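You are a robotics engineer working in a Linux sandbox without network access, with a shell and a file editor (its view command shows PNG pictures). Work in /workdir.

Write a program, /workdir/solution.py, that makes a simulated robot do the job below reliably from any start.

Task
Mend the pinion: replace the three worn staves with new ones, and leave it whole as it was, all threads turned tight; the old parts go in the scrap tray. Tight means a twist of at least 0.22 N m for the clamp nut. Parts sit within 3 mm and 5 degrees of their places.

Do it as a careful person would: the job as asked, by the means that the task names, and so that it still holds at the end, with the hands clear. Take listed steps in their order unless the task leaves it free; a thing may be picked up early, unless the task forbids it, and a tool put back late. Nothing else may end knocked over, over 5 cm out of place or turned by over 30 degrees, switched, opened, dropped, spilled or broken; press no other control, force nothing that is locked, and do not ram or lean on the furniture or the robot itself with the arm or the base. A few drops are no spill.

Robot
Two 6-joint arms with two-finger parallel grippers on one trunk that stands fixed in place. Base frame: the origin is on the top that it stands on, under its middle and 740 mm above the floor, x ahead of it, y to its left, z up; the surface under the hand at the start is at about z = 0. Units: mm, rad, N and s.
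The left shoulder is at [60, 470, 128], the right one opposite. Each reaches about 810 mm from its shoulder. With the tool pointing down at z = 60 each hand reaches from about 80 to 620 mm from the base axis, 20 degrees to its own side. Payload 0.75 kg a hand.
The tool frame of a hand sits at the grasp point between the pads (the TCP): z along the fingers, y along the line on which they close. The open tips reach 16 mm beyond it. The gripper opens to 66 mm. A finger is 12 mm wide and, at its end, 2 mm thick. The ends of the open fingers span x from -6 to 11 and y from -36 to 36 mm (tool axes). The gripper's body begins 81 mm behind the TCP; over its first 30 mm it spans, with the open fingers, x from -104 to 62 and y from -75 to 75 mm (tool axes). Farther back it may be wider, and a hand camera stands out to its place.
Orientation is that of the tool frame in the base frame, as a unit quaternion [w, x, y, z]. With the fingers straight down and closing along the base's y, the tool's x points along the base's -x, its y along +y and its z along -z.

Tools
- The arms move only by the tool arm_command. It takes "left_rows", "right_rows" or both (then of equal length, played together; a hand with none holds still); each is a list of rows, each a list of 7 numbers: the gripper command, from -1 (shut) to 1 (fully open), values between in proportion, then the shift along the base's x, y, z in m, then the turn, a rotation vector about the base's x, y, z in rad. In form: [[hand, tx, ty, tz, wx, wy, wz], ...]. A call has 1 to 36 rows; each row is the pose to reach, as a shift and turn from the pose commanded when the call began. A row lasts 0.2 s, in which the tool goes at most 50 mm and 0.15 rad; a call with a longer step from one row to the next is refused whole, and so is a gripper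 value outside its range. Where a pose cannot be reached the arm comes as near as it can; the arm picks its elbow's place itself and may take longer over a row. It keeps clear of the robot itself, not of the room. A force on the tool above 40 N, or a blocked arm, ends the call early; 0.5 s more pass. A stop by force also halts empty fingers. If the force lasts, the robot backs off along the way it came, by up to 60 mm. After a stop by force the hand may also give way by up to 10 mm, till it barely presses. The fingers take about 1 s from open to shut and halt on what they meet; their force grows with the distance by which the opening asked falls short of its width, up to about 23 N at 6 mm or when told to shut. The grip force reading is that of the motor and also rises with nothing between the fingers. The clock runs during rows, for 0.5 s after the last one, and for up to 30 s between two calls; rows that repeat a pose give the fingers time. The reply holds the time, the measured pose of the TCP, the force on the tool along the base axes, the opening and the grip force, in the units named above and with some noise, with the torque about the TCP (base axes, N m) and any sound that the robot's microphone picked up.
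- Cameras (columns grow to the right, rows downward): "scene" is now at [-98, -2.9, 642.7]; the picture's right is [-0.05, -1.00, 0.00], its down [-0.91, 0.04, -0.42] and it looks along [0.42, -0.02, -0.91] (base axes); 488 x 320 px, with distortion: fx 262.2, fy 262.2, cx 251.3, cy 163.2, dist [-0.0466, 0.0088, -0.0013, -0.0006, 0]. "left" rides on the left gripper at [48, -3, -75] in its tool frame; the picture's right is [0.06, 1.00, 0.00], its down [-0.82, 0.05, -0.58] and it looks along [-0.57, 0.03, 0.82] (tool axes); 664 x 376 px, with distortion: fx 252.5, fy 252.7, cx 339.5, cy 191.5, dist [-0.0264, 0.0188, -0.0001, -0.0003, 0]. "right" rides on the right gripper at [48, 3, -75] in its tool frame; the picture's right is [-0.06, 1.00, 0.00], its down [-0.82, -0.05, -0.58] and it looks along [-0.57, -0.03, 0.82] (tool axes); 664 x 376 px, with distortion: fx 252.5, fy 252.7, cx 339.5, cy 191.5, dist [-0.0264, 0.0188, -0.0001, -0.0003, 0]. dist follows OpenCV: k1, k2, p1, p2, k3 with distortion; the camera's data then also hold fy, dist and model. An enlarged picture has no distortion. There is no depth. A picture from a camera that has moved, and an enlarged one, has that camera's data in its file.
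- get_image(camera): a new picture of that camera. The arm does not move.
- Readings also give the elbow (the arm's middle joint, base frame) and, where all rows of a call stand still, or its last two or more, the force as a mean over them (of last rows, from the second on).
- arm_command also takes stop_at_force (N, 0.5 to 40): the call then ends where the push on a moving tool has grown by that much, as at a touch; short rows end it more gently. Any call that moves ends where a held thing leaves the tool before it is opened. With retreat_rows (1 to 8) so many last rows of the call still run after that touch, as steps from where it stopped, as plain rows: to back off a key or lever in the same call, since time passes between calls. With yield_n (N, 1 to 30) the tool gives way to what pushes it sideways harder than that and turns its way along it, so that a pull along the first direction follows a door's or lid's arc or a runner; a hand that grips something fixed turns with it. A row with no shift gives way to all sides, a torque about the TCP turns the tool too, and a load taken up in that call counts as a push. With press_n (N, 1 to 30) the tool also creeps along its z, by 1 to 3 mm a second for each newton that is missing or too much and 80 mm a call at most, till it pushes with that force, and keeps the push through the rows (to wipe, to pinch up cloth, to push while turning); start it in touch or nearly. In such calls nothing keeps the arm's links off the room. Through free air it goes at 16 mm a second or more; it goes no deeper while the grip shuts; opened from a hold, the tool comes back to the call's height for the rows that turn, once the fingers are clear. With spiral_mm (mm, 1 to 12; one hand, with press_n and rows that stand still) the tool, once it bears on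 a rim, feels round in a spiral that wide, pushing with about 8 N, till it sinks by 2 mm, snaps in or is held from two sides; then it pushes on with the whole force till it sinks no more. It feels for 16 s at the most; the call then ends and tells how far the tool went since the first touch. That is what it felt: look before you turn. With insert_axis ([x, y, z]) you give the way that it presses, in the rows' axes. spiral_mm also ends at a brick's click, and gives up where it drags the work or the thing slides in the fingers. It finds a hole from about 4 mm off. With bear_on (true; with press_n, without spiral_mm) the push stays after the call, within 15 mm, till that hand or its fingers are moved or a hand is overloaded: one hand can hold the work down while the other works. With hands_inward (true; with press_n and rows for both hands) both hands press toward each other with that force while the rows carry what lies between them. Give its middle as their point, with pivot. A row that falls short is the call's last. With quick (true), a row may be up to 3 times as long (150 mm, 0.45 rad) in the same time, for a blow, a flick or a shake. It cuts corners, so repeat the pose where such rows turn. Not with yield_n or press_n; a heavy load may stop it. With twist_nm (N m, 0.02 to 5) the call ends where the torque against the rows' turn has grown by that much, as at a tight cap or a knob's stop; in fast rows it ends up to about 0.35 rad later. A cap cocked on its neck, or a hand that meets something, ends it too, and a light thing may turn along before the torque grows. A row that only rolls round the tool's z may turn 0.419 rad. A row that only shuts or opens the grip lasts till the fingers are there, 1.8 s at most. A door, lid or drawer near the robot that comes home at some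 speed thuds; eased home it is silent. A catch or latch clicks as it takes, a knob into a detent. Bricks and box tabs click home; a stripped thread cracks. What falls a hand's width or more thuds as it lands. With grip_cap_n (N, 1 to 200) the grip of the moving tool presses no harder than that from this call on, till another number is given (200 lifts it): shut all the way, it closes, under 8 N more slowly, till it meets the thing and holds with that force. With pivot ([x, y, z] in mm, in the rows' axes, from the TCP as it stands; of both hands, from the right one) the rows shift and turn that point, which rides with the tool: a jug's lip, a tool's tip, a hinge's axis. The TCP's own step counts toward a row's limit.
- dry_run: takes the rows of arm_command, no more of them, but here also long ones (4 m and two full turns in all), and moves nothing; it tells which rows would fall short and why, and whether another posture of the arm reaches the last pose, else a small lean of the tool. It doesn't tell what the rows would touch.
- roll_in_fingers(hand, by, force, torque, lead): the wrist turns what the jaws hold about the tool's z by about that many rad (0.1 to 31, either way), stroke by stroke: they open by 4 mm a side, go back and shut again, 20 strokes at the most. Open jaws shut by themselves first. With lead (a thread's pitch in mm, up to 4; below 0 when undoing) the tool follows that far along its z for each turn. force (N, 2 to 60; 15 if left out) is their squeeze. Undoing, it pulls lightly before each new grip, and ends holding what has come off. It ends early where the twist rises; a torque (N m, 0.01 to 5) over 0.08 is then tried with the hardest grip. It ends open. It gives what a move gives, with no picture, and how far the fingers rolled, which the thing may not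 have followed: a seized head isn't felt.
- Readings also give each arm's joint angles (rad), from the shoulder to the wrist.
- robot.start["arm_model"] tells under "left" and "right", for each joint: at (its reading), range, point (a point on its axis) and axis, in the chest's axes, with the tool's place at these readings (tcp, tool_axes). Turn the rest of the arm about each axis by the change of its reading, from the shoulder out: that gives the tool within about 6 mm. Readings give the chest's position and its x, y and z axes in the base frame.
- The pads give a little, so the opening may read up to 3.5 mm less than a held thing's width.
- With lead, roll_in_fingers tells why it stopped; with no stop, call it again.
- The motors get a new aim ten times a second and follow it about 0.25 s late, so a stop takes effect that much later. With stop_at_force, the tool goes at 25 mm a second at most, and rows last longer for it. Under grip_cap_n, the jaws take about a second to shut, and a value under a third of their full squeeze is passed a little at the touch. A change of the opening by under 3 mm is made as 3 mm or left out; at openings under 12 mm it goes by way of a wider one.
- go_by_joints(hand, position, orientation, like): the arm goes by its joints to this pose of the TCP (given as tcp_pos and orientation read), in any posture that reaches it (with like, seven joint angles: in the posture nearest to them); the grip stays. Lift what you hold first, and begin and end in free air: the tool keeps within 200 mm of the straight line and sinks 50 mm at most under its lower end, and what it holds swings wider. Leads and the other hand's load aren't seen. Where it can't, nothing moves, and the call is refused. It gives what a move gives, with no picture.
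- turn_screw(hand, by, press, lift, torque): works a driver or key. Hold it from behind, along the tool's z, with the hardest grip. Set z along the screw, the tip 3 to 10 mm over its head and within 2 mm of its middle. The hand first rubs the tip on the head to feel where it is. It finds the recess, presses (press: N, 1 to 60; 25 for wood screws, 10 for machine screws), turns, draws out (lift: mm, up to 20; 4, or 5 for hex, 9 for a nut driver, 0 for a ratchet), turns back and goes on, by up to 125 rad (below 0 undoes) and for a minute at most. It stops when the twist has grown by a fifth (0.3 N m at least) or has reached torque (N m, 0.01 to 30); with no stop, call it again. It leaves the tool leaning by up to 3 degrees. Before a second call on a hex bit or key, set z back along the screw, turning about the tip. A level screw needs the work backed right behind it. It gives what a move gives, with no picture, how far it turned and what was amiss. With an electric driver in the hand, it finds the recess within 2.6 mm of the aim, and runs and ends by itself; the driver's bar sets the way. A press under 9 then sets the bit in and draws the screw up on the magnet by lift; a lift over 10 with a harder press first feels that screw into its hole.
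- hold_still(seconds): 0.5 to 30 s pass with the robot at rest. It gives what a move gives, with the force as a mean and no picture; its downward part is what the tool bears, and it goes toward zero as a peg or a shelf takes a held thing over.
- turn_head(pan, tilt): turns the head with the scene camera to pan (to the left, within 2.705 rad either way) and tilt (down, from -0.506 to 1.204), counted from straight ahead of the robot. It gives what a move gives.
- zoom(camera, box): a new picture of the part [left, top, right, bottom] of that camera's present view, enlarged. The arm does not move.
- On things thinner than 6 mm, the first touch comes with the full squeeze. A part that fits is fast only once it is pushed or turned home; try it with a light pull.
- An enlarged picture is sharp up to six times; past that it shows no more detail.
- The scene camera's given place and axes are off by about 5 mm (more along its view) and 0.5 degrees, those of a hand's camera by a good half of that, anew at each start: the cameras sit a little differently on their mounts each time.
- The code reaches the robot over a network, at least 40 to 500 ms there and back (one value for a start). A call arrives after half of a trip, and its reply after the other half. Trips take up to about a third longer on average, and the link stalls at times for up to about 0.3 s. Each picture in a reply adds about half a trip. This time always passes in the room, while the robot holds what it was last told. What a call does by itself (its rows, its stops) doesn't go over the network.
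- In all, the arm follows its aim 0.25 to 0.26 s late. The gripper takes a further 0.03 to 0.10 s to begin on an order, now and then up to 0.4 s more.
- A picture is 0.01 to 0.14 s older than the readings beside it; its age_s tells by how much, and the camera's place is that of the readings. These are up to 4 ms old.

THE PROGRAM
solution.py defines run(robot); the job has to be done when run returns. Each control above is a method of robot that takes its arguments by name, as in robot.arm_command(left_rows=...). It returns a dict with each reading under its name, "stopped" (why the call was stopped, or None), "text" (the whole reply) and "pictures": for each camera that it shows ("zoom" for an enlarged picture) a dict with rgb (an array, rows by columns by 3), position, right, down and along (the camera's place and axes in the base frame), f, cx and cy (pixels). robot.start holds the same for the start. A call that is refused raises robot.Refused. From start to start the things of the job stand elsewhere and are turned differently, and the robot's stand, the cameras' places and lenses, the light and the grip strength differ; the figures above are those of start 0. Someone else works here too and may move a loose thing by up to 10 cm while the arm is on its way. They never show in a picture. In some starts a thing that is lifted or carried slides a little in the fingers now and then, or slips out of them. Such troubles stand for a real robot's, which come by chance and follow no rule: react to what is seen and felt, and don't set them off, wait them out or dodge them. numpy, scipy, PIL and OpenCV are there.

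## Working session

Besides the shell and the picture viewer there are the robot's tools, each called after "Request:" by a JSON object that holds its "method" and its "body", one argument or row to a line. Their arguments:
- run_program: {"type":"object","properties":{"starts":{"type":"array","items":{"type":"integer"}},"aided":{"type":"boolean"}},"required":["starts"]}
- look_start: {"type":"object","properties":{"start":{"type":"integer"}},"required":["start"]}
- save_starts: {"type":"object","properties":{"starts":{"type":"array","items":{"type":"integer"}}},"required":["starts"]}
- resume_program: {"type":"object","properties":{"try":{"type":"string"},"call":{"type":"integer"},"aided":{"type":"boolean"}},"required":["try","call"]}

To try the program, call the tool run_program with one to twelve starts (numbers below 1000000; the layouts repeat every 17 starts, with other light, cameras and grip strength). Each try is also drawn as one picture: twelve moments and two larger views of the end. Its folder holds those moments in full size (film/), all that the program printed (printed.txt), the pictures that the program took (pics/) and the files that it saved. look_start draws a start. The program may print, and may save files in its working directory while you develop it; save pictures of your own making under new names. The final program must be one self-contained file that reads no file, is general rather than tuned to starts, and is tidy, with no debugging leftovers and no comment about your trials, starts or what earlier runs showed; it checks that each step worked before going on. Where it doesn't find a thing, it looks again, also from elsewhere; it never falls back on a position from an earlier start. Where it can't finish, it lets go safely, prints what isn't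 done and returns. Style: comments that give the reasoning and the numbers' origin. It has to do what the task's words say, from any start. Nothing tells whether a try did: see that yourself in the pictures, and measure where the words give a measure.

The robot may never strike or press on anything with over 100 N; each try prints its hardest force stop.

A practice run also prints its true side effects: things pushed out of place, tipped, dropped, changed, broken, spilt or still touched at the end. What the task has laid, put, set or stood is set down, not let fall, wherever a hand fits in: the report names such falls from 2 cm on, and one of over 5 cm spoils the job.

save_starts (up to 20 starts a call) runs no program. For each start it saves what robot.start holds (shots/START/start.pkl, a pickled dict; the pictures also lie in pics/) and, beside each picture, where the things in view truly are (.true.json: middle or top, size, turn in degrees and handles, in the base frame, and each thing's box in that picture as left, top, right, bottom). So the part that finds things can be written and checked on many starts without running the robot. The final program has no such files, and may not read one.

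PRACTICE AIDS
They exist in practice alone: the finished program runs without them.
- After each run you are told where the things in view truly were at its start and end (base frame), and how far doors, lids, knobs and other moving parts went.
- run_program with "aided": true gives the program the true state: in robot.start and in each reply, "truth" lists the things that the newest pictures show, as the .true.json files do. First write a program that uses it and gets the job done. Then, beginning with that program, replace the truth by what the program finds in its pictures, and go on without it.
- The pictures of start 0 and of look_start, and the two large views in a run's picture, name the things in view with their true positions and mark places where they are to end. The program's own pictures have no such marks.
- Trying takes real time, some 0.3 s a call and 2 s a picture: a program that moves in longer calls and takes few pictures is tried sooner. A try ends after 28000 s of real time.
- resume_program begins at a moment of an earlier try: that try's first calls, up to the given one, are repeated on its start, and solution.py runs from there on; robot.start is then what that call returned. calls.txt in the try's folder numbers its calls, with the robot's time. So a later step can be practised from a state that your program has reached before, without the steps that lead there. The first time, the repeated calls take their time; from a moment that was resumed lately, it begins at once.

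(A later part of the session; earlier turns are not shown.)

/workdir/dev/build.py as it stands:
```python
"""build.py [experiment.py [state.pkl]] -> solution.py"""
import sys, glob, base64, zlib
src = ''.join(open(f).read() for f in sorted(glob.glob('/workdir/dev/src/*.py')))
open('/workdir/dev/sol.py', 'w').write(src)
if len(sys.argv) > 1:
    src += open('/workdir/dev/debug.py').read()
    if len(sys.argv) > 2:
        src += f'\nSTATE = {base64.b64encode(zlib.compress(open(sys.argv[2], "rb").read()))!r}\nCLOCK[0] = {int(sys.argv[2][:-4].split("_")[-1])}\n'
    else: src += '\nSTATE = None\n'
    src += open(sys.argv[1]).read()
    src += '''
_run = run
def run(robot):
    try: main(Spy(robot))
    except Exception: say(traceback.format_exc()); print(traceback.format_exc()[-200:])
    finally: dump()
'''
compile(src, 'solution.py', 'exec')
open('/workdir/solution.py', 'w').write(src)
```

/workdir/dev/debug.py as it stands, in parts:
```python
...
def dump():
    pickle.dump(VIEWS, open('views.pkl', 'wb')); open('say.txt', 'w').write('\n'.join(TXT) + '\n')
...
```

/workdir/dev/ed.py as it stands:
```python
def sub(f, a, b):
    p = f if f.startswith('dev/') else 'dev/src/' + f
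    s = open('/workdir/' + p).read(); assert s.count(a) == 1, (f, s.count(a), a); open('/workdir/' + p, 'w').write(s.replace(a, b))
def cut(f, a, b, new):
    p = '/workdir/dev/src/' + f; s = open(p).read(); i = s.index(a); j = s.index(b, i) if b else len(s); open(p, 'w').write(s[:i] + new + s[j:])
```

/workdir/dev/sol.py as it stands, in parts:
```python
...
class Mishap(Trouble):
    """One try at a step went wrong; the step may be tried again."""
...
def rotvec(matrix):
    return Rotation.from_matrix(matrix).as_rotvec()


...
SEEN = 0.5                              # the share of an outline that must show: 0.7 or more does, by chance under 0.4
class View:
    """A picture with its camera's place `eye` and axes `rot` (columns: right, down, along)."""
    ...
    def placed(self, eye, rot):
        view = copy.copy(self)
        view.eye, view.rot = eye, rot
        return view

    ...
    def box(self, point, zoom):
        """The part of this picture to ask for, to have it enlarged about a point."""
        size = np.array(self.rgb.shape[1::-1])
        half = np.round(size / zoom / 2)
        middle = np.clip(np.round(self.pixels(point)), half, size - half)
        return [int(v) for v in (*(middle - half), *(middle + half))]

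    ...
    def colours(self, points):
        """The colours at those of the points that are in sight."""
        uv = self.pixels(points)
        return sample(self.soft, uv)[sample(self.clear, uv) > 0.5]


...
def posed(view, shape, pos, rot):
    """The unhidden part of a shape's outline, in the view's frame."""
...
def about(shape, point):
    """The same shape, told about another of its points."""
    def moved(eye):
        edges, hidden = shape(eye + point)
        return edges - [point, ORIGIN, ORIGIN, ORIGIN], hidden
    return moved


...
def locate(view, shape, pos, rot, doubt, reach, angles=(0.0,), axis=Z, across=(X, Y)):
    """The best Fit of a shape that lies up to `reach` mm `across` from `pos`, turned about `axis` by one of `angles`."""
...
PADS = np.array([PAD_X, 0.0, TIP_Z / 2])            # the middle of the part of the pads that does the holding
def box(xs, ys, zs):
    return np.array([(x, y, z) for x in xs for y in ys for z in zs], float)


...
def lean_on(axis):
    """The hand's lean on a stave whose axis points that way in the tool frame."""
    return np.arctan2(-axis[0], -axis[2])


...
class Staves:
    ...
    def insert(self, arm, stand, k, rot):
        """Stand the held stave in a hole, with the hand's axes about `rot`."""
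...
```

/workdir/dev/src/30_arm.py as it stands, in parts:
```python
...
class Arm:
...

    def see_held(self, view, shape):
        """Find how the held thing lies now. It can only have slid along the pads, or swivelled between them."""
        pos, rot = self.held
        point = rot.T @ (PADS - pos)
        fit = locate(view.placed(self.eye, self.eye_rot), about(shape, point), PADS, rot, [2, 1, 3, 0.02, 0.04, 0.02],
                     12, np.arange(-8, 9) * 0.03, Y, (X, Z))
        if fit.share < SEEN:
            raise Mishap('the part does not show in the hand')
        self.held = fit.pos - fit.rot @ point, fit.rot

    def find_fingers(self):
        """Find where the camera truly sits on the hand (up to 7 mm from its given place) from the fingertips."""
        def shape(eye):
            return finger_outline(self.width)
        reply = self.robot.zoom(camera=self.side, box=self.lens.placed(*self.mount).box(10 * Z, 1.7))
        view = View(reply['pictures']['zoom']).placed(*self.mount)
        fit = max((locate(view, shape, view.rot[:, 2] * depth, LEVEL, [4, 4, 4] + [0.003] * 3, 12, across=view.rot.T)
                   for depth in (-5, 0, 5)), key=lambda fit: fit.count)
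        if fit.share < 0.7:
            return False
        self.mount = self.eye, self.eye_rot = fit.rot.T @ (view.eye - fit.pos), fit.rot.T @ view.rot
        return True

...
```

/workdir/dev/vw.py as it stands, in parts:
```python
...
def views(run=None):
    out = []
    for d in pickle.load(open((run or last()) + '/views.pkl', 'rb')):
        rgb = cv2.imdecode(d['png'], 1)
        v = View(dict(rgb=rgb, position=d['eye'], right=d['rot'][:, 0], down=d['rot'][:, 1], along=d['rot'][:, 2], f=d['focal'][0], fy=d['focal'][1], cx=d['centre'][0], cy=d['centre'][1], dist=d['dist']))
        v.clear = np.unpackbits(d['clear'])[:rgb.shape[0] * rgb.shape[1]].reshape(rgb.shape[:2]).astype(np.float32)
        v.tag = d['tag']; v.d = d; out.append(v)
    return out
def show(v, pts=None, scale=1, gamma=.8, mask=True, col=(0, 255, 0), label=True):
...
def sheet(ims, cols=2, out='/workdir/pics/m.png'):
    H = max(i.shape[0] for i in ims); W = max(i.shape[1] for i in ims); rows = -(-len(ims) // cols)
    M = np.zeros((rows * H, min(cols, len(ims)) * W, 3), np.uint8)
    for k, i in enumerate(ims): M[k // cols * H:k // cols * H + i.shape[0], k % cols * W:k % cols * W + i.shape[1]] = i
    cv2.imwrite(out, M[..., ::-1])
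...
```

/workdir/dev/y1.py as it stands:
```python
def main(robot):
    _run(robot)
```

View /workdir/pics/m.png

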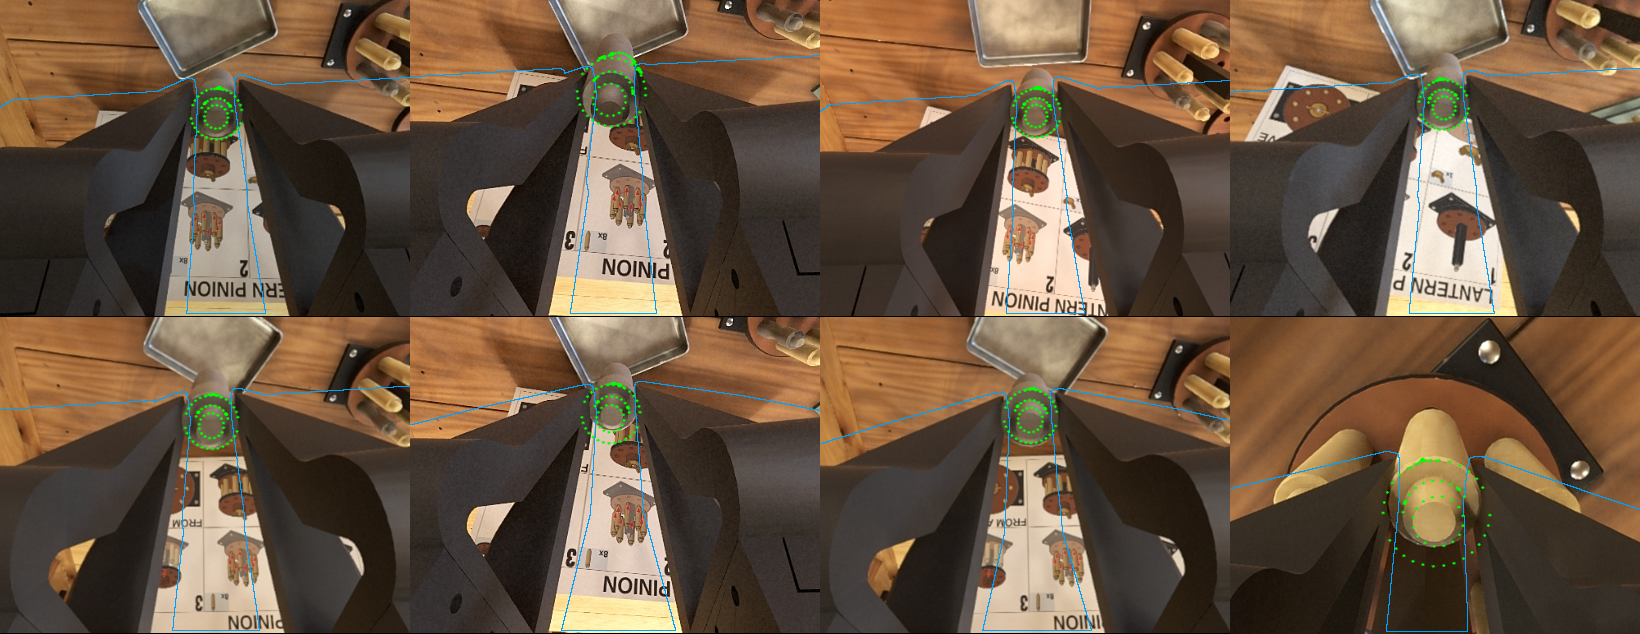

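```bash
cd /workdir && cat > dev/t10.py <<'EOF'
import sys; sys.path.insert(0,'/workdir/dev')
from vw import *
from multiprocessing import Pool
def mk(d):
    rgb = cv2.imdecode(d['png'], 1)
    v = View(dict(rgb=rgb, position=d['eye'], right=d['rot'][:, 0], down=d['rot'][:, 1], along=d['rot'][:, 2], f=d['focal'][0], fy=d['focal'][1], cx=d['centre'][0], cy=d['centre'][1], dist=d['dist']))
    v.clear = np.unpackbits(d['clear'])[:rgb.shape[0] * rgb.shape[1]].reshape(rgb.shape[:2]).astype(np.float32)
    v.tag = d['tag']; v.d = d; return v
def one(item):
    run, d = item
    v = mk(d); pos, rot = d['prior']
    ext = (d['pts'] - d['fit'][0]) @ d['fit'][1]
    r = np.hypot(ext[:, 0], ext[:, 1]).max()
    if r > 22: return None
    top = ext[:, 2].max(); point = (96 - top) * Z
    shape = about(stave_shape, point)
    f = locate(v, shape, PADS - 6 * rot[:, 2], rot, [3, 1, 4, 0.02, 0.03, 0.02], 16, (0.0,), Y, (X, Z))
    old = d['fit']
    return run, d['call'], v.focal[0], np.degrees(lean_on(rot[:, 2])), rot.T @ (f.pos - PADS), np.degrees(rotvec(f.rot @ rot.T)), f.share, f.count, np.linalg.norm(f.pos - f.rot @ point - old[0] + old[1] @ point)
if __name__ == '__main__':
    H = pickle.load(open('/tmp/held.pkl', 'rb'))
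    R = [r for r in Pool(8).map(one, H) if r]
    print(len(R), np.percentile([r[6] for r in R], [0, 5, 50]), np.percentile([r[8] for r in R], [50, 90]))
    for r in R:
        if r[8] > 1 or r[6] < .7 or abs(r[5][1]) > 2: print(*[f'{x:.2f}' if isinstance(x, float) else x for x in r])
EOF
nproc; python3 dev/t10.py
```

```text
2
121 [0.57 0.8  0.89] [0.81 2.16]
027_start10 164 252.50 -5.50 [ 0.02 -0.89 -2.06] [0.15 0.53 0.01] 0.84 61 1.05
027_start10 182 252.50 5.55 [ 2.17 -0.25 -1.26] [ 0.41  0.27 -0.04] 0.88 67 1.28
027_start10 199 252.50 5.90 [ 0.33  0.02 -1.49] [-0.45  0.29  0.05] 0.93 69 1.48
027_start12 202 252.50 -17.61 [ 1.15 -3.45 -1.13] [-1.35  1.23 -0.41] 0.89 72 11.55
027_start12 299 424.90 6.00 [-0.76 -0.15 -0.84] [ 0.54  0.27 -0.06] 0.87 65 1.91
027_start13 164 252.50 -5.43 [-0.55  0.58 -0.38] [-0.31  0.4  -0.03] 0.83 57 17.19
027_start13 180 252.50 5.96 [ 0.55 -0.79 -0.59] [-0.73  0.17  0.08] 0.92 67 1.29
027_start13 220 424.90 6.40 [-0.5   0.34 -0.15] [-0.24 -0.31  0.03] 0.91 67 1.15
027_start13 238 424.90 6.48 [-1.08  0.33 -0.16] [-0.01  0.05  0.  ] 0.92 69 1.68
027_start13 259 424.90 6.29 [-0.22  0.27 -0.55] [-0.61  0.15  0.07] 0.93 69 1.16
027_start14 171 252.50 -17.72 [ 0.63 -2.55 -1.  ] [-1.66  1.62 -0.5 ] 0.88 69 14.41
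027_start16 215 424.90 5.94 [-0.55  0.43  0.12] [ 0.05 -0.13 -0.  ] 0.92 69 1.08
/027_start4 172 252.50 -11.45 [ 0.7  -2.04 -3.33] [-1.22  0.1  -0.25] 0.86 72 19.20
/027_start4 208 252.50 5.40 [-1.57  2.07 -2.53] [ 0.08  0.62 -0.01] 0.91 69 2.00
/027_start4 228 424.90 5.98 [-2.12  0.2  -0.29] [ 0.04  0.04 -0.  ] 0.96 74 1.86
/027_start4 276 424.90 5.90 [-2.38 -0.21 -0.04] [ 0.56  0.09 -0.06] 0.84 65 2.31
/027_start6 167 252.50 -5.48 [ 0.75 -2.56 -3.05] [-0.08  0.35 -0.01] 0.80 60 2.03
/027_start6 186 252.50 5.94 [ 1.33 -0.39 -0.79] [-0.01  0.29  0.  ] 0.81 60 1.03
/027_start6 222 424.90 5.69 [ 1.7  -1.12  0.22] [-1.01 -0.    0.1 ] 0.95 72 1.73
/027_start7 188 252.50 -11.90 [-1.87 -3.45 -0.77] [1.27 2.4  0.23] 0.82 64 3.82
/027_start7 226 252.50 5.67 [ 0.65 -0.72 -0.83] [-0.18  0.38  0.02] 0.88 64 1.38
/027_start8 176 252.50 -12.11 [ 0.16 -0.48  0.32] [0.63 0.46 0.13] 0.86 70 18.88
/027_start8 195 252.50 5.27 [-0.52 -0.06 -0.75] [ 0.55  0.32 -0.05] 0.84 64 1.50
/027_start8 213 252.50 5.82 [ 0.42 -0.24 -1.23] [-0.29  0.18  0.03] 0.87 66 1.74
/027_start8 233 424.90 5.97 [ 0.9 -0.7  0.2] [-0.19  0.06  0.02] 0.93 71 1.12
/027_start9 268 425.00 -5.22 [-0.69  0.21 -1.02] [-0.03  0.16 -0.  ] 0.89 67 1.47
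/030_start1 155 252.50 -0.11 [-0.23 -1.6  -0.76] [ 0.47  0.44 -0.  ] 0.91 68 1.37
/030_start1 173 252.50 -0.19 [ 1.33 -0.23 -0.26] [ 0.04  0.15 -0.  ] 0.92 69 1.72
/030_start1 194 252.50 2.69 [-1.28  1.66 -1.1 ] [-0.89  0.52  0.05] 0.95 71 1.04
/030_start1 219 425.00 0.08 [ 2.53 -0.21 -0.03] [ 0.88 -0.04 -0.  ] 0.96 68 1.59
/030_start1 324 425.00 0.03 [ 2.06 -0.12 -0.01] [ 0.85  0.17 -0.  ] 0.94 67 1.19
030_start13 167 252.50 -11.10 [ -0.99  -1.52 -12.14] [0.07 0.38 0.01] 0.93 83 21.69
030_start13 210 252.50 2.73 [ -0.27   1.32 -16.26] [-0.63  0.16  0.03] 0.90 57 1.53
030_start13 260 424.90 0.36 [ 2.63  0.41 -5.02] [0.03 2.56 0.  ] 0.91 68 0.73
030_start13 279 424.90 3.37 [-0.78  0.18 -0.74] [-0.66  0.33  0.04] 0.81 61 1.18
030_start14 159 252.50 -19.77 [ 0.08  1.15 -0.32] [-0.36 -0.36 -0.13] 0.83 77 1.18
030_start14 185 252.50 8.71 [ -1.99  -0.09 -20.62] [ 0.2  -0.4  -0.03] 0.93 79 1.45
030_start14 203 252.50 11.48 [-1.24  1.56 -1.46] [-0.57  0.47  0.12] 0.85 64 1.26
030_start14 231 424.90 0.45 [ -2.47   1.1  -10.14] [-0.13 -1.28  0.01] 0.95 84 1.09
030_start16 173 252.50 0.11 [  0.1   -0.75 -10.04] [-0.88  0.68  0.01] 0.82 65 2.16
030_start16 217 252.50 2.90 [  0.22  -0.25 -11.19] [ 0.22  0.14 -0.01] 0.87 73 1.09
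030_start16 287 424.90 -25.39 [-2.93  0.83  0.41] [-0.34 -8.14 -0.2 ] 0.69 67 11.77
/030_start2 184 252.50 -5.05 [-0.11 -0.2  -1.9 ] [-0.04 -0.28 -0.  ] 0.86 64 1.12
/030_start8 175 252.50 -14.58 [0.1  0.79 0.13] [ 1.07 -0.06  0.28] 0.91 77 14.59
/030_start8 199 252.50 -0.34 [-1.34  0.08 -5.97] [0.32 0.22 0.  ] 0.84 69 1.07
/030_start8 217 252.50 2.52 [-0.91  0.75 -0.18] [-0.4   0.27  0.02] 0.81 61 1.30
/030_start8 289 375.90 -53.13 [-0.23 -0.19 -0.74] [ 0.6  -0.4   0.81] 0.78 58 1.61
/030_start8 367 424.90 3.03 [ 1.81 -1.52 -0.27] [-0.25  0.01  0.01] 0.89 68 1.65
/030_start9 173 252.50 -8.50 [ 0.03 -0.36 -9.72] [-0.21  1.11 -0.03] 0.90 74 1.14
/030_start9 238 424.90 0.02 [ -1.34   0.9  -19.  ] [ 0.    0.04 -0.  ] 0.86 68 1.42
/030_start9 270 424.90 0.22 [ 0.66 -0.06  0.87] [-0.47  0.3   0.  ] 0.92 69 1.06
/030_start9 289 425.10 -11.31 [-0.65  0.21 -0.18] [-0.13  0.11 -0.03] 0.94 72 23.25
/030_start9 293 424.90 -24.84 [  1.26   0.12 -19.15] [-0.3  -0.15 -0.17] 0.57 51 12.29
```

```bash
cd /workdir && cat > dev/t11.py <<'EOF'
from t10 import *
H = pickle.load(open('/tmp/held.pkl', 'rb'))
ims = []
for run, d in H:
    if (run, d['call']) in (('030_start16', 287), ('030_start14', 159), ('027_start12', 202)):
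        v = mk(d); pos, rot = d['prior']
        ims.append(show(v, d['pts'], 2)[100:700, 400:950]); print(run, d['call'], d['fit'][0] - pos, np.degrees(rotvec(d['fit'][1] @ rot.T)))
sheet(ims, 3)
EOF
cd dev && python3 t11.py; grep -n "28[5-9] \|29[0-9] " ../runs/030_start16/say.txt | cut -c1-200 | tail -22
```

```text
027_start12 202 [-2.49  0.12  3.9 ] [-0.6  -8.4   0.08]
030_start14 159 [0.01 0.43 0.17] [-0.38 -0.38 -0.12]
030_start16 287 [ 0.39  0.11 -0.04] [ 0.13  2.24 -1.28]
264:[286 726s]   l.travel (2) insert pos [325.7 -92.2 145.1] lag [-1.2  0.4 -3.3] w 18.60 tz 0.04 
265:[287 726s] FIT see_held<_g [3.89 0.11 7.96] moved [ 0.39  0.11 -0.04] [ 0.13  2.24 -1.28] share 0.88 n 79
266:[287 726s] HELD [-27.53   0.68  81.13] [ 0.3  23.14  0.  ]
267:[287 726s] FIT see<insert [295.85 -62.17  -0.14] moved [-0.31 -0.39 -0.14] [ 0.01 -0.   -0.  ] share 0.97 n 28
268:[290 733s]   l.place (3) insert pos [326.7 -92.8 130.7] lag [0.1 0.  0.2] w 18.60 tz -0.08 
269:[291 736s]   l.glide (1) insert pos [327.5 -94.6 117.6] lag [ 1.  -1.7  1.4] w 18.60 tz 0.04 
270:[292 738s]   l.glide (1) insert pos [326.7 -94.4 115.6] lag [ 0.2 -1.5  6.3] w 18.60 tz -0.01 
271:[293 739s]   l.ease (1) insert pos [326.  -94.4 119.3] lag [-0.5 -1.5  4.7] w 18.60 tz 0.02 
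272:[294 741s]   l.fingers 26.00 (1) insert pos [325.5 -93.9 119.5] lag [-0.7  1.1  4.4] w 26.60 tz 0.01 
273:[296 744s] FIT insert<renew [330.81 -98.45  29.09] moved [-0.14 -0.67  1.23] [-0.19  0.01  0.  ] share 0.69 n 73
274:[298 754s]   l.travel (2) use pos [288.4 400.6 321.1] lag [-1.6  0.6  1.1] w 26.60 tz -0.01 
```

View /workdir/pics/m.png

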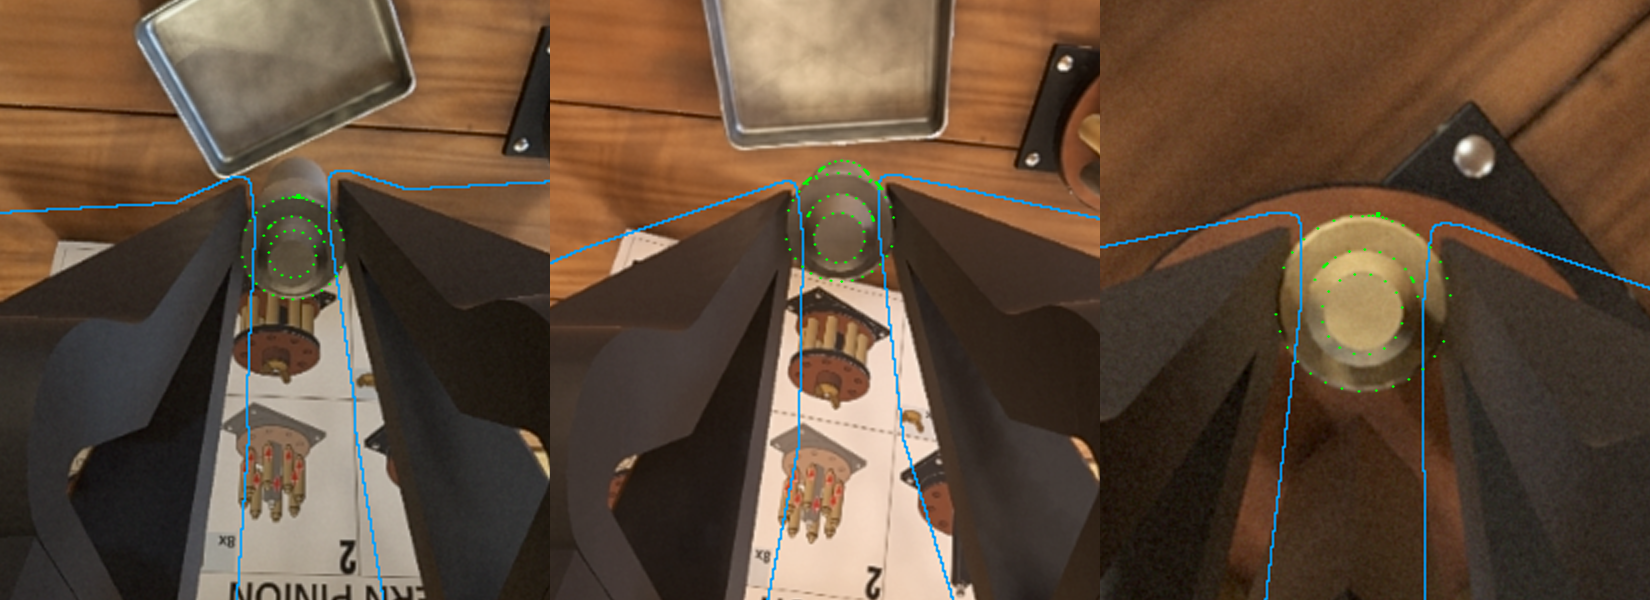

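```bash
cd /workdir && python3 - <<'EOF'
import sys; sys.path.insert(0,'dev')
from ed import *
cut('30_arm.py', "    def see_held(self, view, shape):", "    def find_fingers", '''    def see_held(self, view, shape):
        """Find how the held thing lies now. It may have slid down by up to 20 mm; it swivels only if it was pushed."""
        pos, rot = self.held
        point, view = rot.T @ (PADS - pos), view.placed(self.eye, self.eye_rot)
        fits = []
        for swivels in ([0.0], np.arange(-12, 13) * 0.04):
            fits.append(locate(view, about(shape, point), PADS - 6 * self.rot[2], rot, [2, 1, 3, 0.02, 0.012, 0.02], 18,
                               swivels, Y, (X, Z)))
            if fits[0].share > 0.65:
                break
        fit = max(fits, key=lambda fit: fit.share)
        if fit.share < SEEN:
            raise Mishap('the part does not show in the hand')
        self.held = fit.pos - fit.rot @ point, fit.rot

''')
EOF
python3 dev/build.py dev/y1.py
cat > dev/t10.py <<'EOF'
import sys; sys.path.insert(0,'/workdir/dev')
from vw import *
from multiprocessing import Pool
def mk(d):
    rgb = cv2.imdecode(d['png'], 1)
    v = View(dict(rgb=rgb, position=d['eye'], right=d['rot'][:, 0], down=d['rot'][:, 1], along=d['rot'][:, 2], f=d['focal'][0], fy=d['focal'][1], cx=d['centre'][0], cy=d['centre'][1], dist=d['dist']))
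    v.clear = np.unpackbits(d['clear'])[:rgb.shape[0] * rgb.shape[1]].reshape(rgb.shape[:2]).astype(np.float32)
    v.tag = d['tag']; v.d = d; return v
def one(item):
    run, d = item
    v = mk(d); pos, rot = d['prior']
    ext = (d['pts'] - d['fit'][0]) @ d['fit'][1]
    r = np.hypot(ext[:, 0], ext[:, 1]).max()
    name, base = ('stave', stave_shape) if r < 22 else ('nut', nut_shape) if r < 50 else ('disc', bare_disc_shape)
    point = np.array([0, 0, {'stave': 79, 'nut': 13, 'disc': 28}[name]], float)
    for _ in range(3):   # recover the pivot from the stored outline
        e = posed(v, about(base, point), *d['fit'])[:, 0]
        from scipy.spatial import cKDTree
        for _ in range(10):
            e = posed(v, about(base, point), *d['fit'])[:, 0]
            dist, i = cKDTree(e).query(d['pts']); point = point - np.mean(d['pts'] - e[i], 0) @ d['fit'][1]
    shape = about(base, point)
    down = -rot[:, 2]
    f = locate(v, shape, PADS + 6 * down, rot, [2, 1, 3, 0.02, 0.012, 0.02], 18, (0.0,), Y, (X, Z))
    old = d['fit']
    return run, d['call'], name, v.focal[0], np.degrees(lean_on(rot[:, 2])), rot.T @ (f.pos - PADS), np.degrees(rotvec(f.rot @ rot.T)), f.share, f.count, np.linalg.norm(f.pos - f.rot @ point - old[0] + old[1] @ point)
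if __name__ == '__main__':
    H = pickle.load(open('/tmp/held.pkl', 'rb'))
    R = [r for r in Pool(2).map(one, H) if r]
    for n in ('stave', 'nut', 'disc'):
        Q = [r for r in R if r[2] == n]
        print(n, len(Q), np.percentile([r[7] for r in Q], [0, 5, 50]), np.percentile([r[9] for r in Q], [50, 90]))
    for r in R:
        if r[9] > 1 or r[7] < .68 or abs(r[6][1]) > 2: print(*[f'{x:.2f}' if isinstance(x, float) else x for x in r])
EOF
python3 dev/t10.py
```

```text
stave 121 [0.53 0.78 0.89] [0.22 1.49]
nut 13 [0.69 0.69 0.72] [0.01 0.05]
disc 26 [0.   0.   0.58] [ 0.26 27.18]
/026_start1 159 disc 252.50 6.42 [ -0.11 -20.34 -22.25] [-0.11 -0.08 -0.02] 0.18 7 29.05
/026_start1 178 disc 252.50 5.56 [ 18.28  -0.14 -20.56] [ 0.22 -0.01 -0.02] 0.15 5 26.72
/026_start1 198 disc 252.50 5.80 [-14.07  14.25 -21.99] [ 0.03 -0.   -0.27] 0.12 4 28.77
/026_start1 220 disc 424.90 5.86 [  2.97  -0.56 -20.77] [0. 0. 0.] 0.00 0 21.33
/026_start1 244 disc 424.90 5.86 [-11.72   0.7  -23.79] [0. 0. 0.] 0.00 0 26.58
/026_start1 269 disc 424.90 0.11 [ 8.98  0.43 -1.48] [0. 0. 0.] 0.00 0 9.12
/026_start1 294 disc 252.50 -0.29 [-0.58 -0.66  0.11] [-0.2  -0.01  0.06] 0.63 113 0.01
/026_start3 171 disc 252.50 -5.69 [  6.71 -15.92 -16.86] [-0.69 -0.1   0.1 ] 0.16 13 22.92
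/026_start3 188 disc 252.50 5.96 [ 15.38   0.19 -22.95] [-0.33  0.02  0.05] 0.15 11 27.63
/026_start3 206 disc 252.50 5.61 [-10.15   9.91 -15.94] [-0.09 -0.06 -0.4 ] 0.13 10 18.93
/026_start3 229 disc 424.90 5.82 [-5.34  0.76  2.5 ] [0. 0. 0.] 0.00 0 5.47
/026_start3 251 disc 424.90 5.77 [-17.92   0.36   7.27] [0. 0. 0.] 0.00 0 19.41
/026_start3 273 disc 424.90 5.75 [ 10.55   1.12 -21.51] [0. 0. 0.] 0.00 0 23.88
/026_start3 306 disc 252.50 -0.08 [-0.04  0.24  0.44] [-0.   -0.38  0.33] 0.66 119 0.00
027_start10 164 stave 252.50 -5.50 [ 0.43 -0.33 -1.38] [0.16 0.43 0.  ] 0.84 61 1.57
027_start10 274 disc 252.50 0.30 [-0.34 -0.42  0.87] [-0.08 -0.58 -0.29] 0.63 99 0.43
027_start10 297 disc 252.50 -0.00 [-0.51 -0.78  0.48] [-0.23 -0.42 -0.59] 0.66 103 0.04
027_start12 202 stave 252.50 -17.61 [ 3.1  -8.06 -5.23] [ 1.97 -0.08  0.59] 0.57 54 8.14
027_start12 329 disc 252.50 0.00 [-0.29 -0.03  0.11] [-0.06 -0.71  0.17] 0.63 117 0.03
027_start13 164 stave 252.50 -5.43 [-1.11  0.19 -1.17] [-0.31  0.49 -0.04] 0.81 57 17.48
027_start13 180 stave 252.50 5.96 [ 0.67 -0.34 -0.48] [-0.73  0.14  0.07] 0.92 67 1.28
027_start13 278 disc 252.50 0.13 [0.39 0.07 0.37] [-0.11 -0.51 -0.69] 0.59 104 0.00
027_start14 171 stave 252.50 -17.72 [-0.13  0.16 -0.7 ] [-1.61  1.51 -0.6 ] 0.90 70 16.73
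027_start14 292 disc 252.50 -0.11 [-0.54  0.41  0.71] [ 0.02 -0.66  0.45] 0.59 102 0.08
027_start15 214 stave 252.50 -5.36 [-0.93 -1.89 -1.15] [-0.88  1.19 -0.11] 0.88 67 1.49
027_start16 195 stave 252.50 5.64 [-0.23  0.15 -0.69] [ 0.84  0.51 -0.07] 0.87 66 1.25
/027_start4 172 stave 252.50 -11.45 [-0.06 -1.01 -3.72] [-1.23  0.18 -0.24] 0.86 72 20.31
/027_start4 292 disc 252.50 -0.11 [-0.19  0.09  0.63] [-0.1  -0.41  0.23] 0.62 111 0.02
/027_start5 271 disc 252.50 -0.18 [-0.32 -0.03  0.71] [-0.01  0.04 -0.06] 0.64 106 0.00
/027_start6 292 disc 252.50 -0.04 [-0.57  0.21  0.46] [-0.01 -0.31 -0.03] 0.57 93 0.02
/027_start7 188 stave 252.50 -11.90 [ 0.31 -0.67 -0.36] [1.16 2.16 0.25] 0.77 60 1.97
/027_start7 318 disc 252.50 0.48 [-0.04  1.08  0.54] [ 0.13 -0.67 -0.76] 0.67 112 0.01
/027_start8 176 stave 252.50 -12.11 [0.09 0.09 0.36] [0.63 0.44 0.14] 0.85 69 19.37
/027_start8 213 stave 252.50 5.82 [-0.75  0.05 -1.26] [-0.29  0.18  0.04] 0.87 66 1.08
/027_start8 296 disc 252.50 -0.01 [ 0.52 -0.35 -0.08] [-0.06 -0.66 -0.63] 0.58 102 0.01
030_start13 167 stave 252.50 -11.10 [ -1.12  -1.38 -12.28] [0.07 0.39 0.02] 0.92 82 21.89
030_start13 260 stave 424.90 0.36 [ 2.94  0.13 -4.46] [-0.    2.31  0.02] 0.89 67 0.66
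030_start14 185 stave 252.50 8.71 [ -0.73   0.14 -20.79] [ 0.2  -0.34 -0.02] 0.93 79 1.25
030_start16 287 stave 424.90 -25.39 [ 22.99 -10.26   0.75] [ 0.54 -0.98  0.23] 0.67 60 30.05
/030_start8 175 stave 252.50 -14.58 [ 0.45  0.62 -0.62] [ 1.09 -0.1   0.28] 0.91 78 13.98
/030_start8 217 stave 252.50 2.52 [-0.01  0.41  0.11] [-0.39  0.18  0.03] 0.85 64 1.36
/030_start9 238 stave 424.90 0.02 [ -0.35   0.73 -18.92] [0.   0.04 0.01] 0.85 67 1.11
/030_start9 289 stave 425.10 -11.31 [-0.18  0.25 -0.23] [-0.13  0.12 -0.02] 0.94 72 22.87
/030_start9 293 stave 424.90 -24.84 [ -0.18  -0.08 -23.82] [-0.33 -0.1  -0.05] 0.53 48 16.83
```

```bash
cd /workdir && cat > dev/t12.py <<'EOF'
import sys; sys.path.insert(0,'/workdir/dev')
from vw import *
S = []
for run in sorted(glob.glob('/workdir/runs/030*')):
    V = [v for v in views(run) if v.tag == 'fallen']
    for i in range(0, len(V) - 2, 3):
        g = V[i:i + 3]
        lost = None
        for v in views(run):
            if 'lost' in v.d and v.d['call'] == g[-1].d['call']: lost = v.d['lost']
        print(run[-11:], [v.d['call'] for v in g], g[0].d['place'], lost)
        S.append((run[-11:], [v.d for v in g], lost))
pickle.dump(S, open('/tmp/fallen.pkl', 'wb'))
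from t10 import mk
sheet([show(mk(d), None, .8)[:220] for r, g, lost in S if lost for d in g][:18], 3)
EOF
python3 dev/t12.py
```

```text
/030_start1 [248, 250, 252] [390.87 219.73  18.63] (array([325.24, 245.64,  16.  ]), array([-0.92,  0.35, -0.16]))
/030_start1 [276, 278, 281] [186.69 150.3   12.16] (array([144.24, 178.64,  10.  ]), array([ 0.83, -0.56,  0.  ]))
/030_start1 [355, 357, 359] [399.35 280.23  36.19] (array([461.24, 254.64,  15.  ]), array([-0.99,  0.  , -0.12]))
/030_start1 [367, 369, 371] [399.35 280.23  36.19] (array([461.24, 254.64,  15.  ]), array([-0.99,  0.01, -0.13]))
/030_start1 [379, 381, 383] [399.35 280.23  36.19] (array([461.24, 254.64,  15.  ]), array([ 0.97, -0.18, -0.14]))
030_start14 [280, 282, 284] [226.15 280.63  35.82] (array([226.48, 280.3 ,  54.  ]), array([ 0., -0.,  1.]))
/030_start2 [212, 215, 218] [101.26  42.05  60.26] None
/030_start2 [222, 224, 227] [ 25. 111.   0.] None
/030_start2 [230, 232, 234] [ 202. -231.    0.] None
/030_start2 [237, 239, 241] [247. 231.   0.] None
/030_start2 [245, 247, 249] [589.  87.   0.] None
/030_start2 [251, 253, 255] [460. 480.   0.] None
/030_start2 [260, 262, 264] [  91. -243.    0.] None
/030_start2 [268, 270, 272] [466. -72.   0.] None
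/030_start2 [275, 277, 279] [592. 318.   0.] None
/030_start8 [248, 250, 252] [132.41 230.59  36.73] (array([123.49, 275.61,  21.  ]), array([-0.14,  0.94, -0.3 ]))
/030_start8 [274, 276, 278] [508.27 384.56  15.08] (array([459.49, 374.61,  10.  ]), array([-0.98, -0.2 ,  0.02]))
/030_start9 [309, 311, 313] [335.88 -41.75  31.55] (array([335.09, -40.26,  74.  ]), array([-0.45,  0.45,  0.77]))
```

View /workdir/pics/m.png

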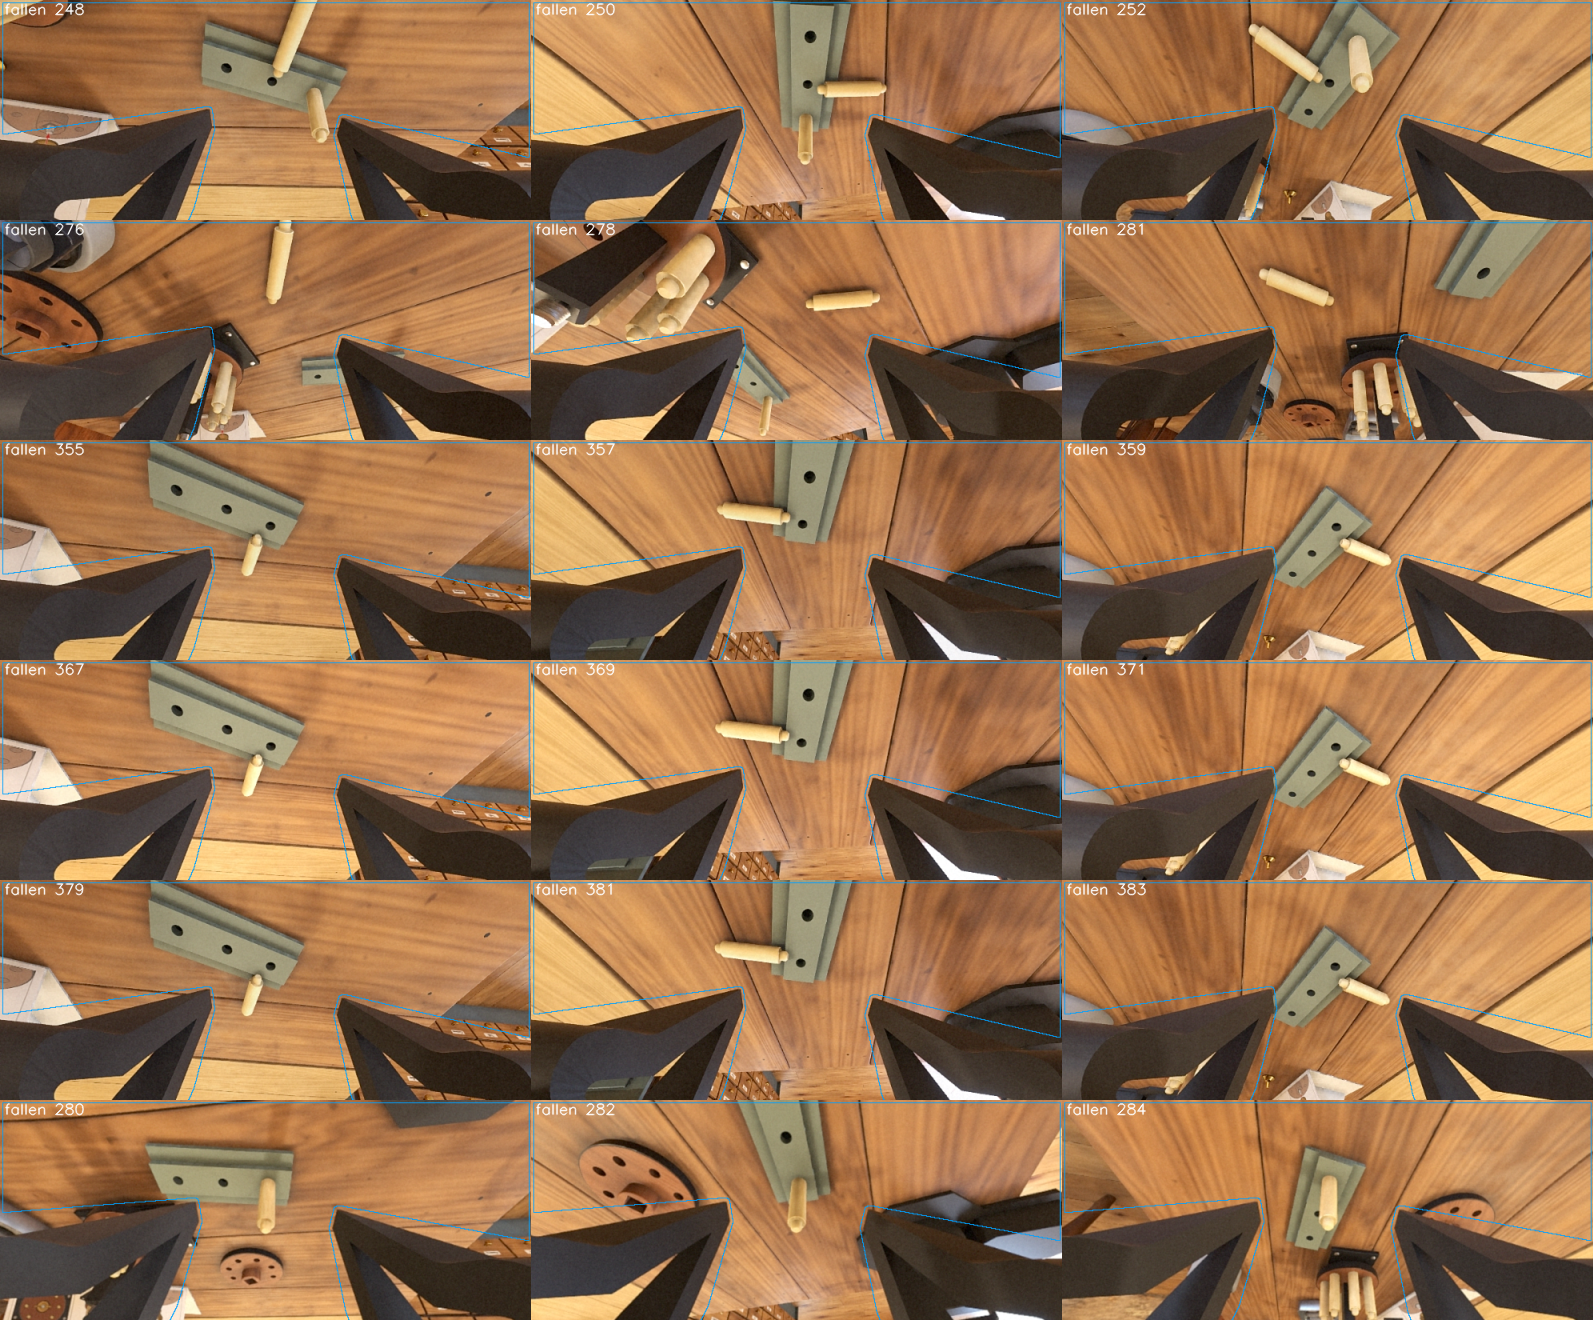

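```bash
cd /workdir && cat > dev/t13.py <<'EOF'
import sys; sys.path.insert(0,'/workdir/dev')
from vw import *
def ch(c): l = np.log(c); return np.stack([l[..., 0] - l[..., 1], l[..., 1] - l[..., 2], l[..., 1]], -1)
for run in sorted(glob.glob('/workdir/runs/027*') + glob.glob('/workdir/runs/030*')):
    V = views(run); out = []
    def rel(v, pts):
        c = ch(v.soft[v.clear > .5]); red = np.percentile(c[:, 0], 65); w = np.median(c[np.abs(c[:, 0] - red) < .03], 0)
        q = v.colours(pts)
        return np.median(ch(q), 0) - w, w
    t = [v for v in V if v.tag == 'take']
    for v in (t[1], t[-1]) if len(t) > 1 else ():
        p = v.d['fit'][0]; out.append(rel(v, p + np.arange(15, 80, 3)[:, None] * Z))
    r = [v for v in V if v.tag == 'see_rack']
    if r:
        p, R = r[0].d['fit']; out.append(rel(r[0], p + box(np.arange(-80, 81, 20), (-17, 17), [16]) @ R.T))
    print(run[-11:], *[o[0] for o in out], 'wood', *[o[1] for o in out[:2]])
EOF
python3 dev/t13.py
```

```text
027_start10 [-0.33 -0.46  0.17] [-0.22 -0.1   0.44] wood [0.49 0.56 4.31] [0.49 0.58 4.61]
027_start12 [-0.43 -0.54  0.57] [-0.24 -0.08  0.52] wood [0.45 0.53 4.34] [0.45 0.48 4.61]
027_start13 [-0.31 -0.44  0.03] [-0.22 -0.09  0.44] wood [0.48 0.53 4.48] [0.51 0.56 4.67]
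027_start14 [-0.37 -0.47  0.48] [-0.2   0.02  0.55] wood [0.57 0.6  4.15] [0.47 0.53 4.58]
027_start15 [-0.31 -0.42  0.22] [-0.35 -0.28  0.86] wood [0.5  0.56 4.28] [0.5  0.56 4.39]
027_start16 [-0.29 -0.36  0.36] [-0.19  0.05  0.53] wood [0.44 0.49 4.37] [0.48 0.54 4.41]
/027_start4 [-0.35 -0.45  0.31] [-0.24 -0.14  0.54] wood [0.44 0.53 4.47] [0.42 0.51 4.79]
/027_start5 [-0.32 -0.41  0.3 ] [-0.19 -0.    0.44] wood [0.45 0.54 4.32] [0.49 0.55 4.53]
/027_start6 [-0.33 -0.45  0.14] [-0.27  0.    0.72] wood [0.51 0.57 4.39] [0.51 0.61 4.54]
/027_start7 [-0.33 -0.34  0.29] [-0.22 -0.03  0.63] wood [0.47 0.55 4.53] [0.55 0.58 3.7 ]
/027_start8 [-0.35 -0.45  0.3 ] [-0.33 -0.22  0.88] wood [0.48 0.58 4.45] [0.51 0.56 4.35]
/027_start9 [-0.32 -0.45  0.2 ] [-0.21 -0.05  0.52] wood [0.51 0.61 4.24] [0.45 0.53 4.55]
/030_start0 wood
/030_start1 [-0.33 -0.43  0.26] [-0.26 -0.15  0.61] [-0.43 -0.27  0.22] wood [0.52 0.59 4.26] [0.48 0.55 4.51]
030_start13 [-0.32 -0.45  0.09] [-0.22 -0.05  0.47] [-0.42 -0.28  0.27] wood [0.49 0.53 4.42] [0.52 0.56 4.55]
030_start14 [-0.29 -0.38  0.18] [-0.17  0.06  0.47] [-0.43 -0.23  0.22] wood [0.55 0.59 4.35] [0.47 0.53 4.65]
030_start16 [-0.3  -0.36  0.38] [-0.26 -0.04  0.69] [-0.41 -0.22  0.16] wood [0.44 0.49 4.43] [0.46 0.53 4.53]
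/030_start2 [-0.38 -0.55  0.37] [-0.38 -0.55  0.37] wood [0.52 0.62 4.26] [0.52 0.62 4.26]
/030_start8 [-0.34 -0.46  0.3 ] [-0.33 -0.27  0.85] [-0.45 -0.29  0.31] wood [0.48 0.58 4.52] [0.5  0.59 4.39]
/030_start9 [-0.33 -0.46  0.26] [-0.23 -0.04  0.56] [-0.43 -0.23  0.15] wood [0.52 0.63 4.17] [0.46 0.54 4.47]
```

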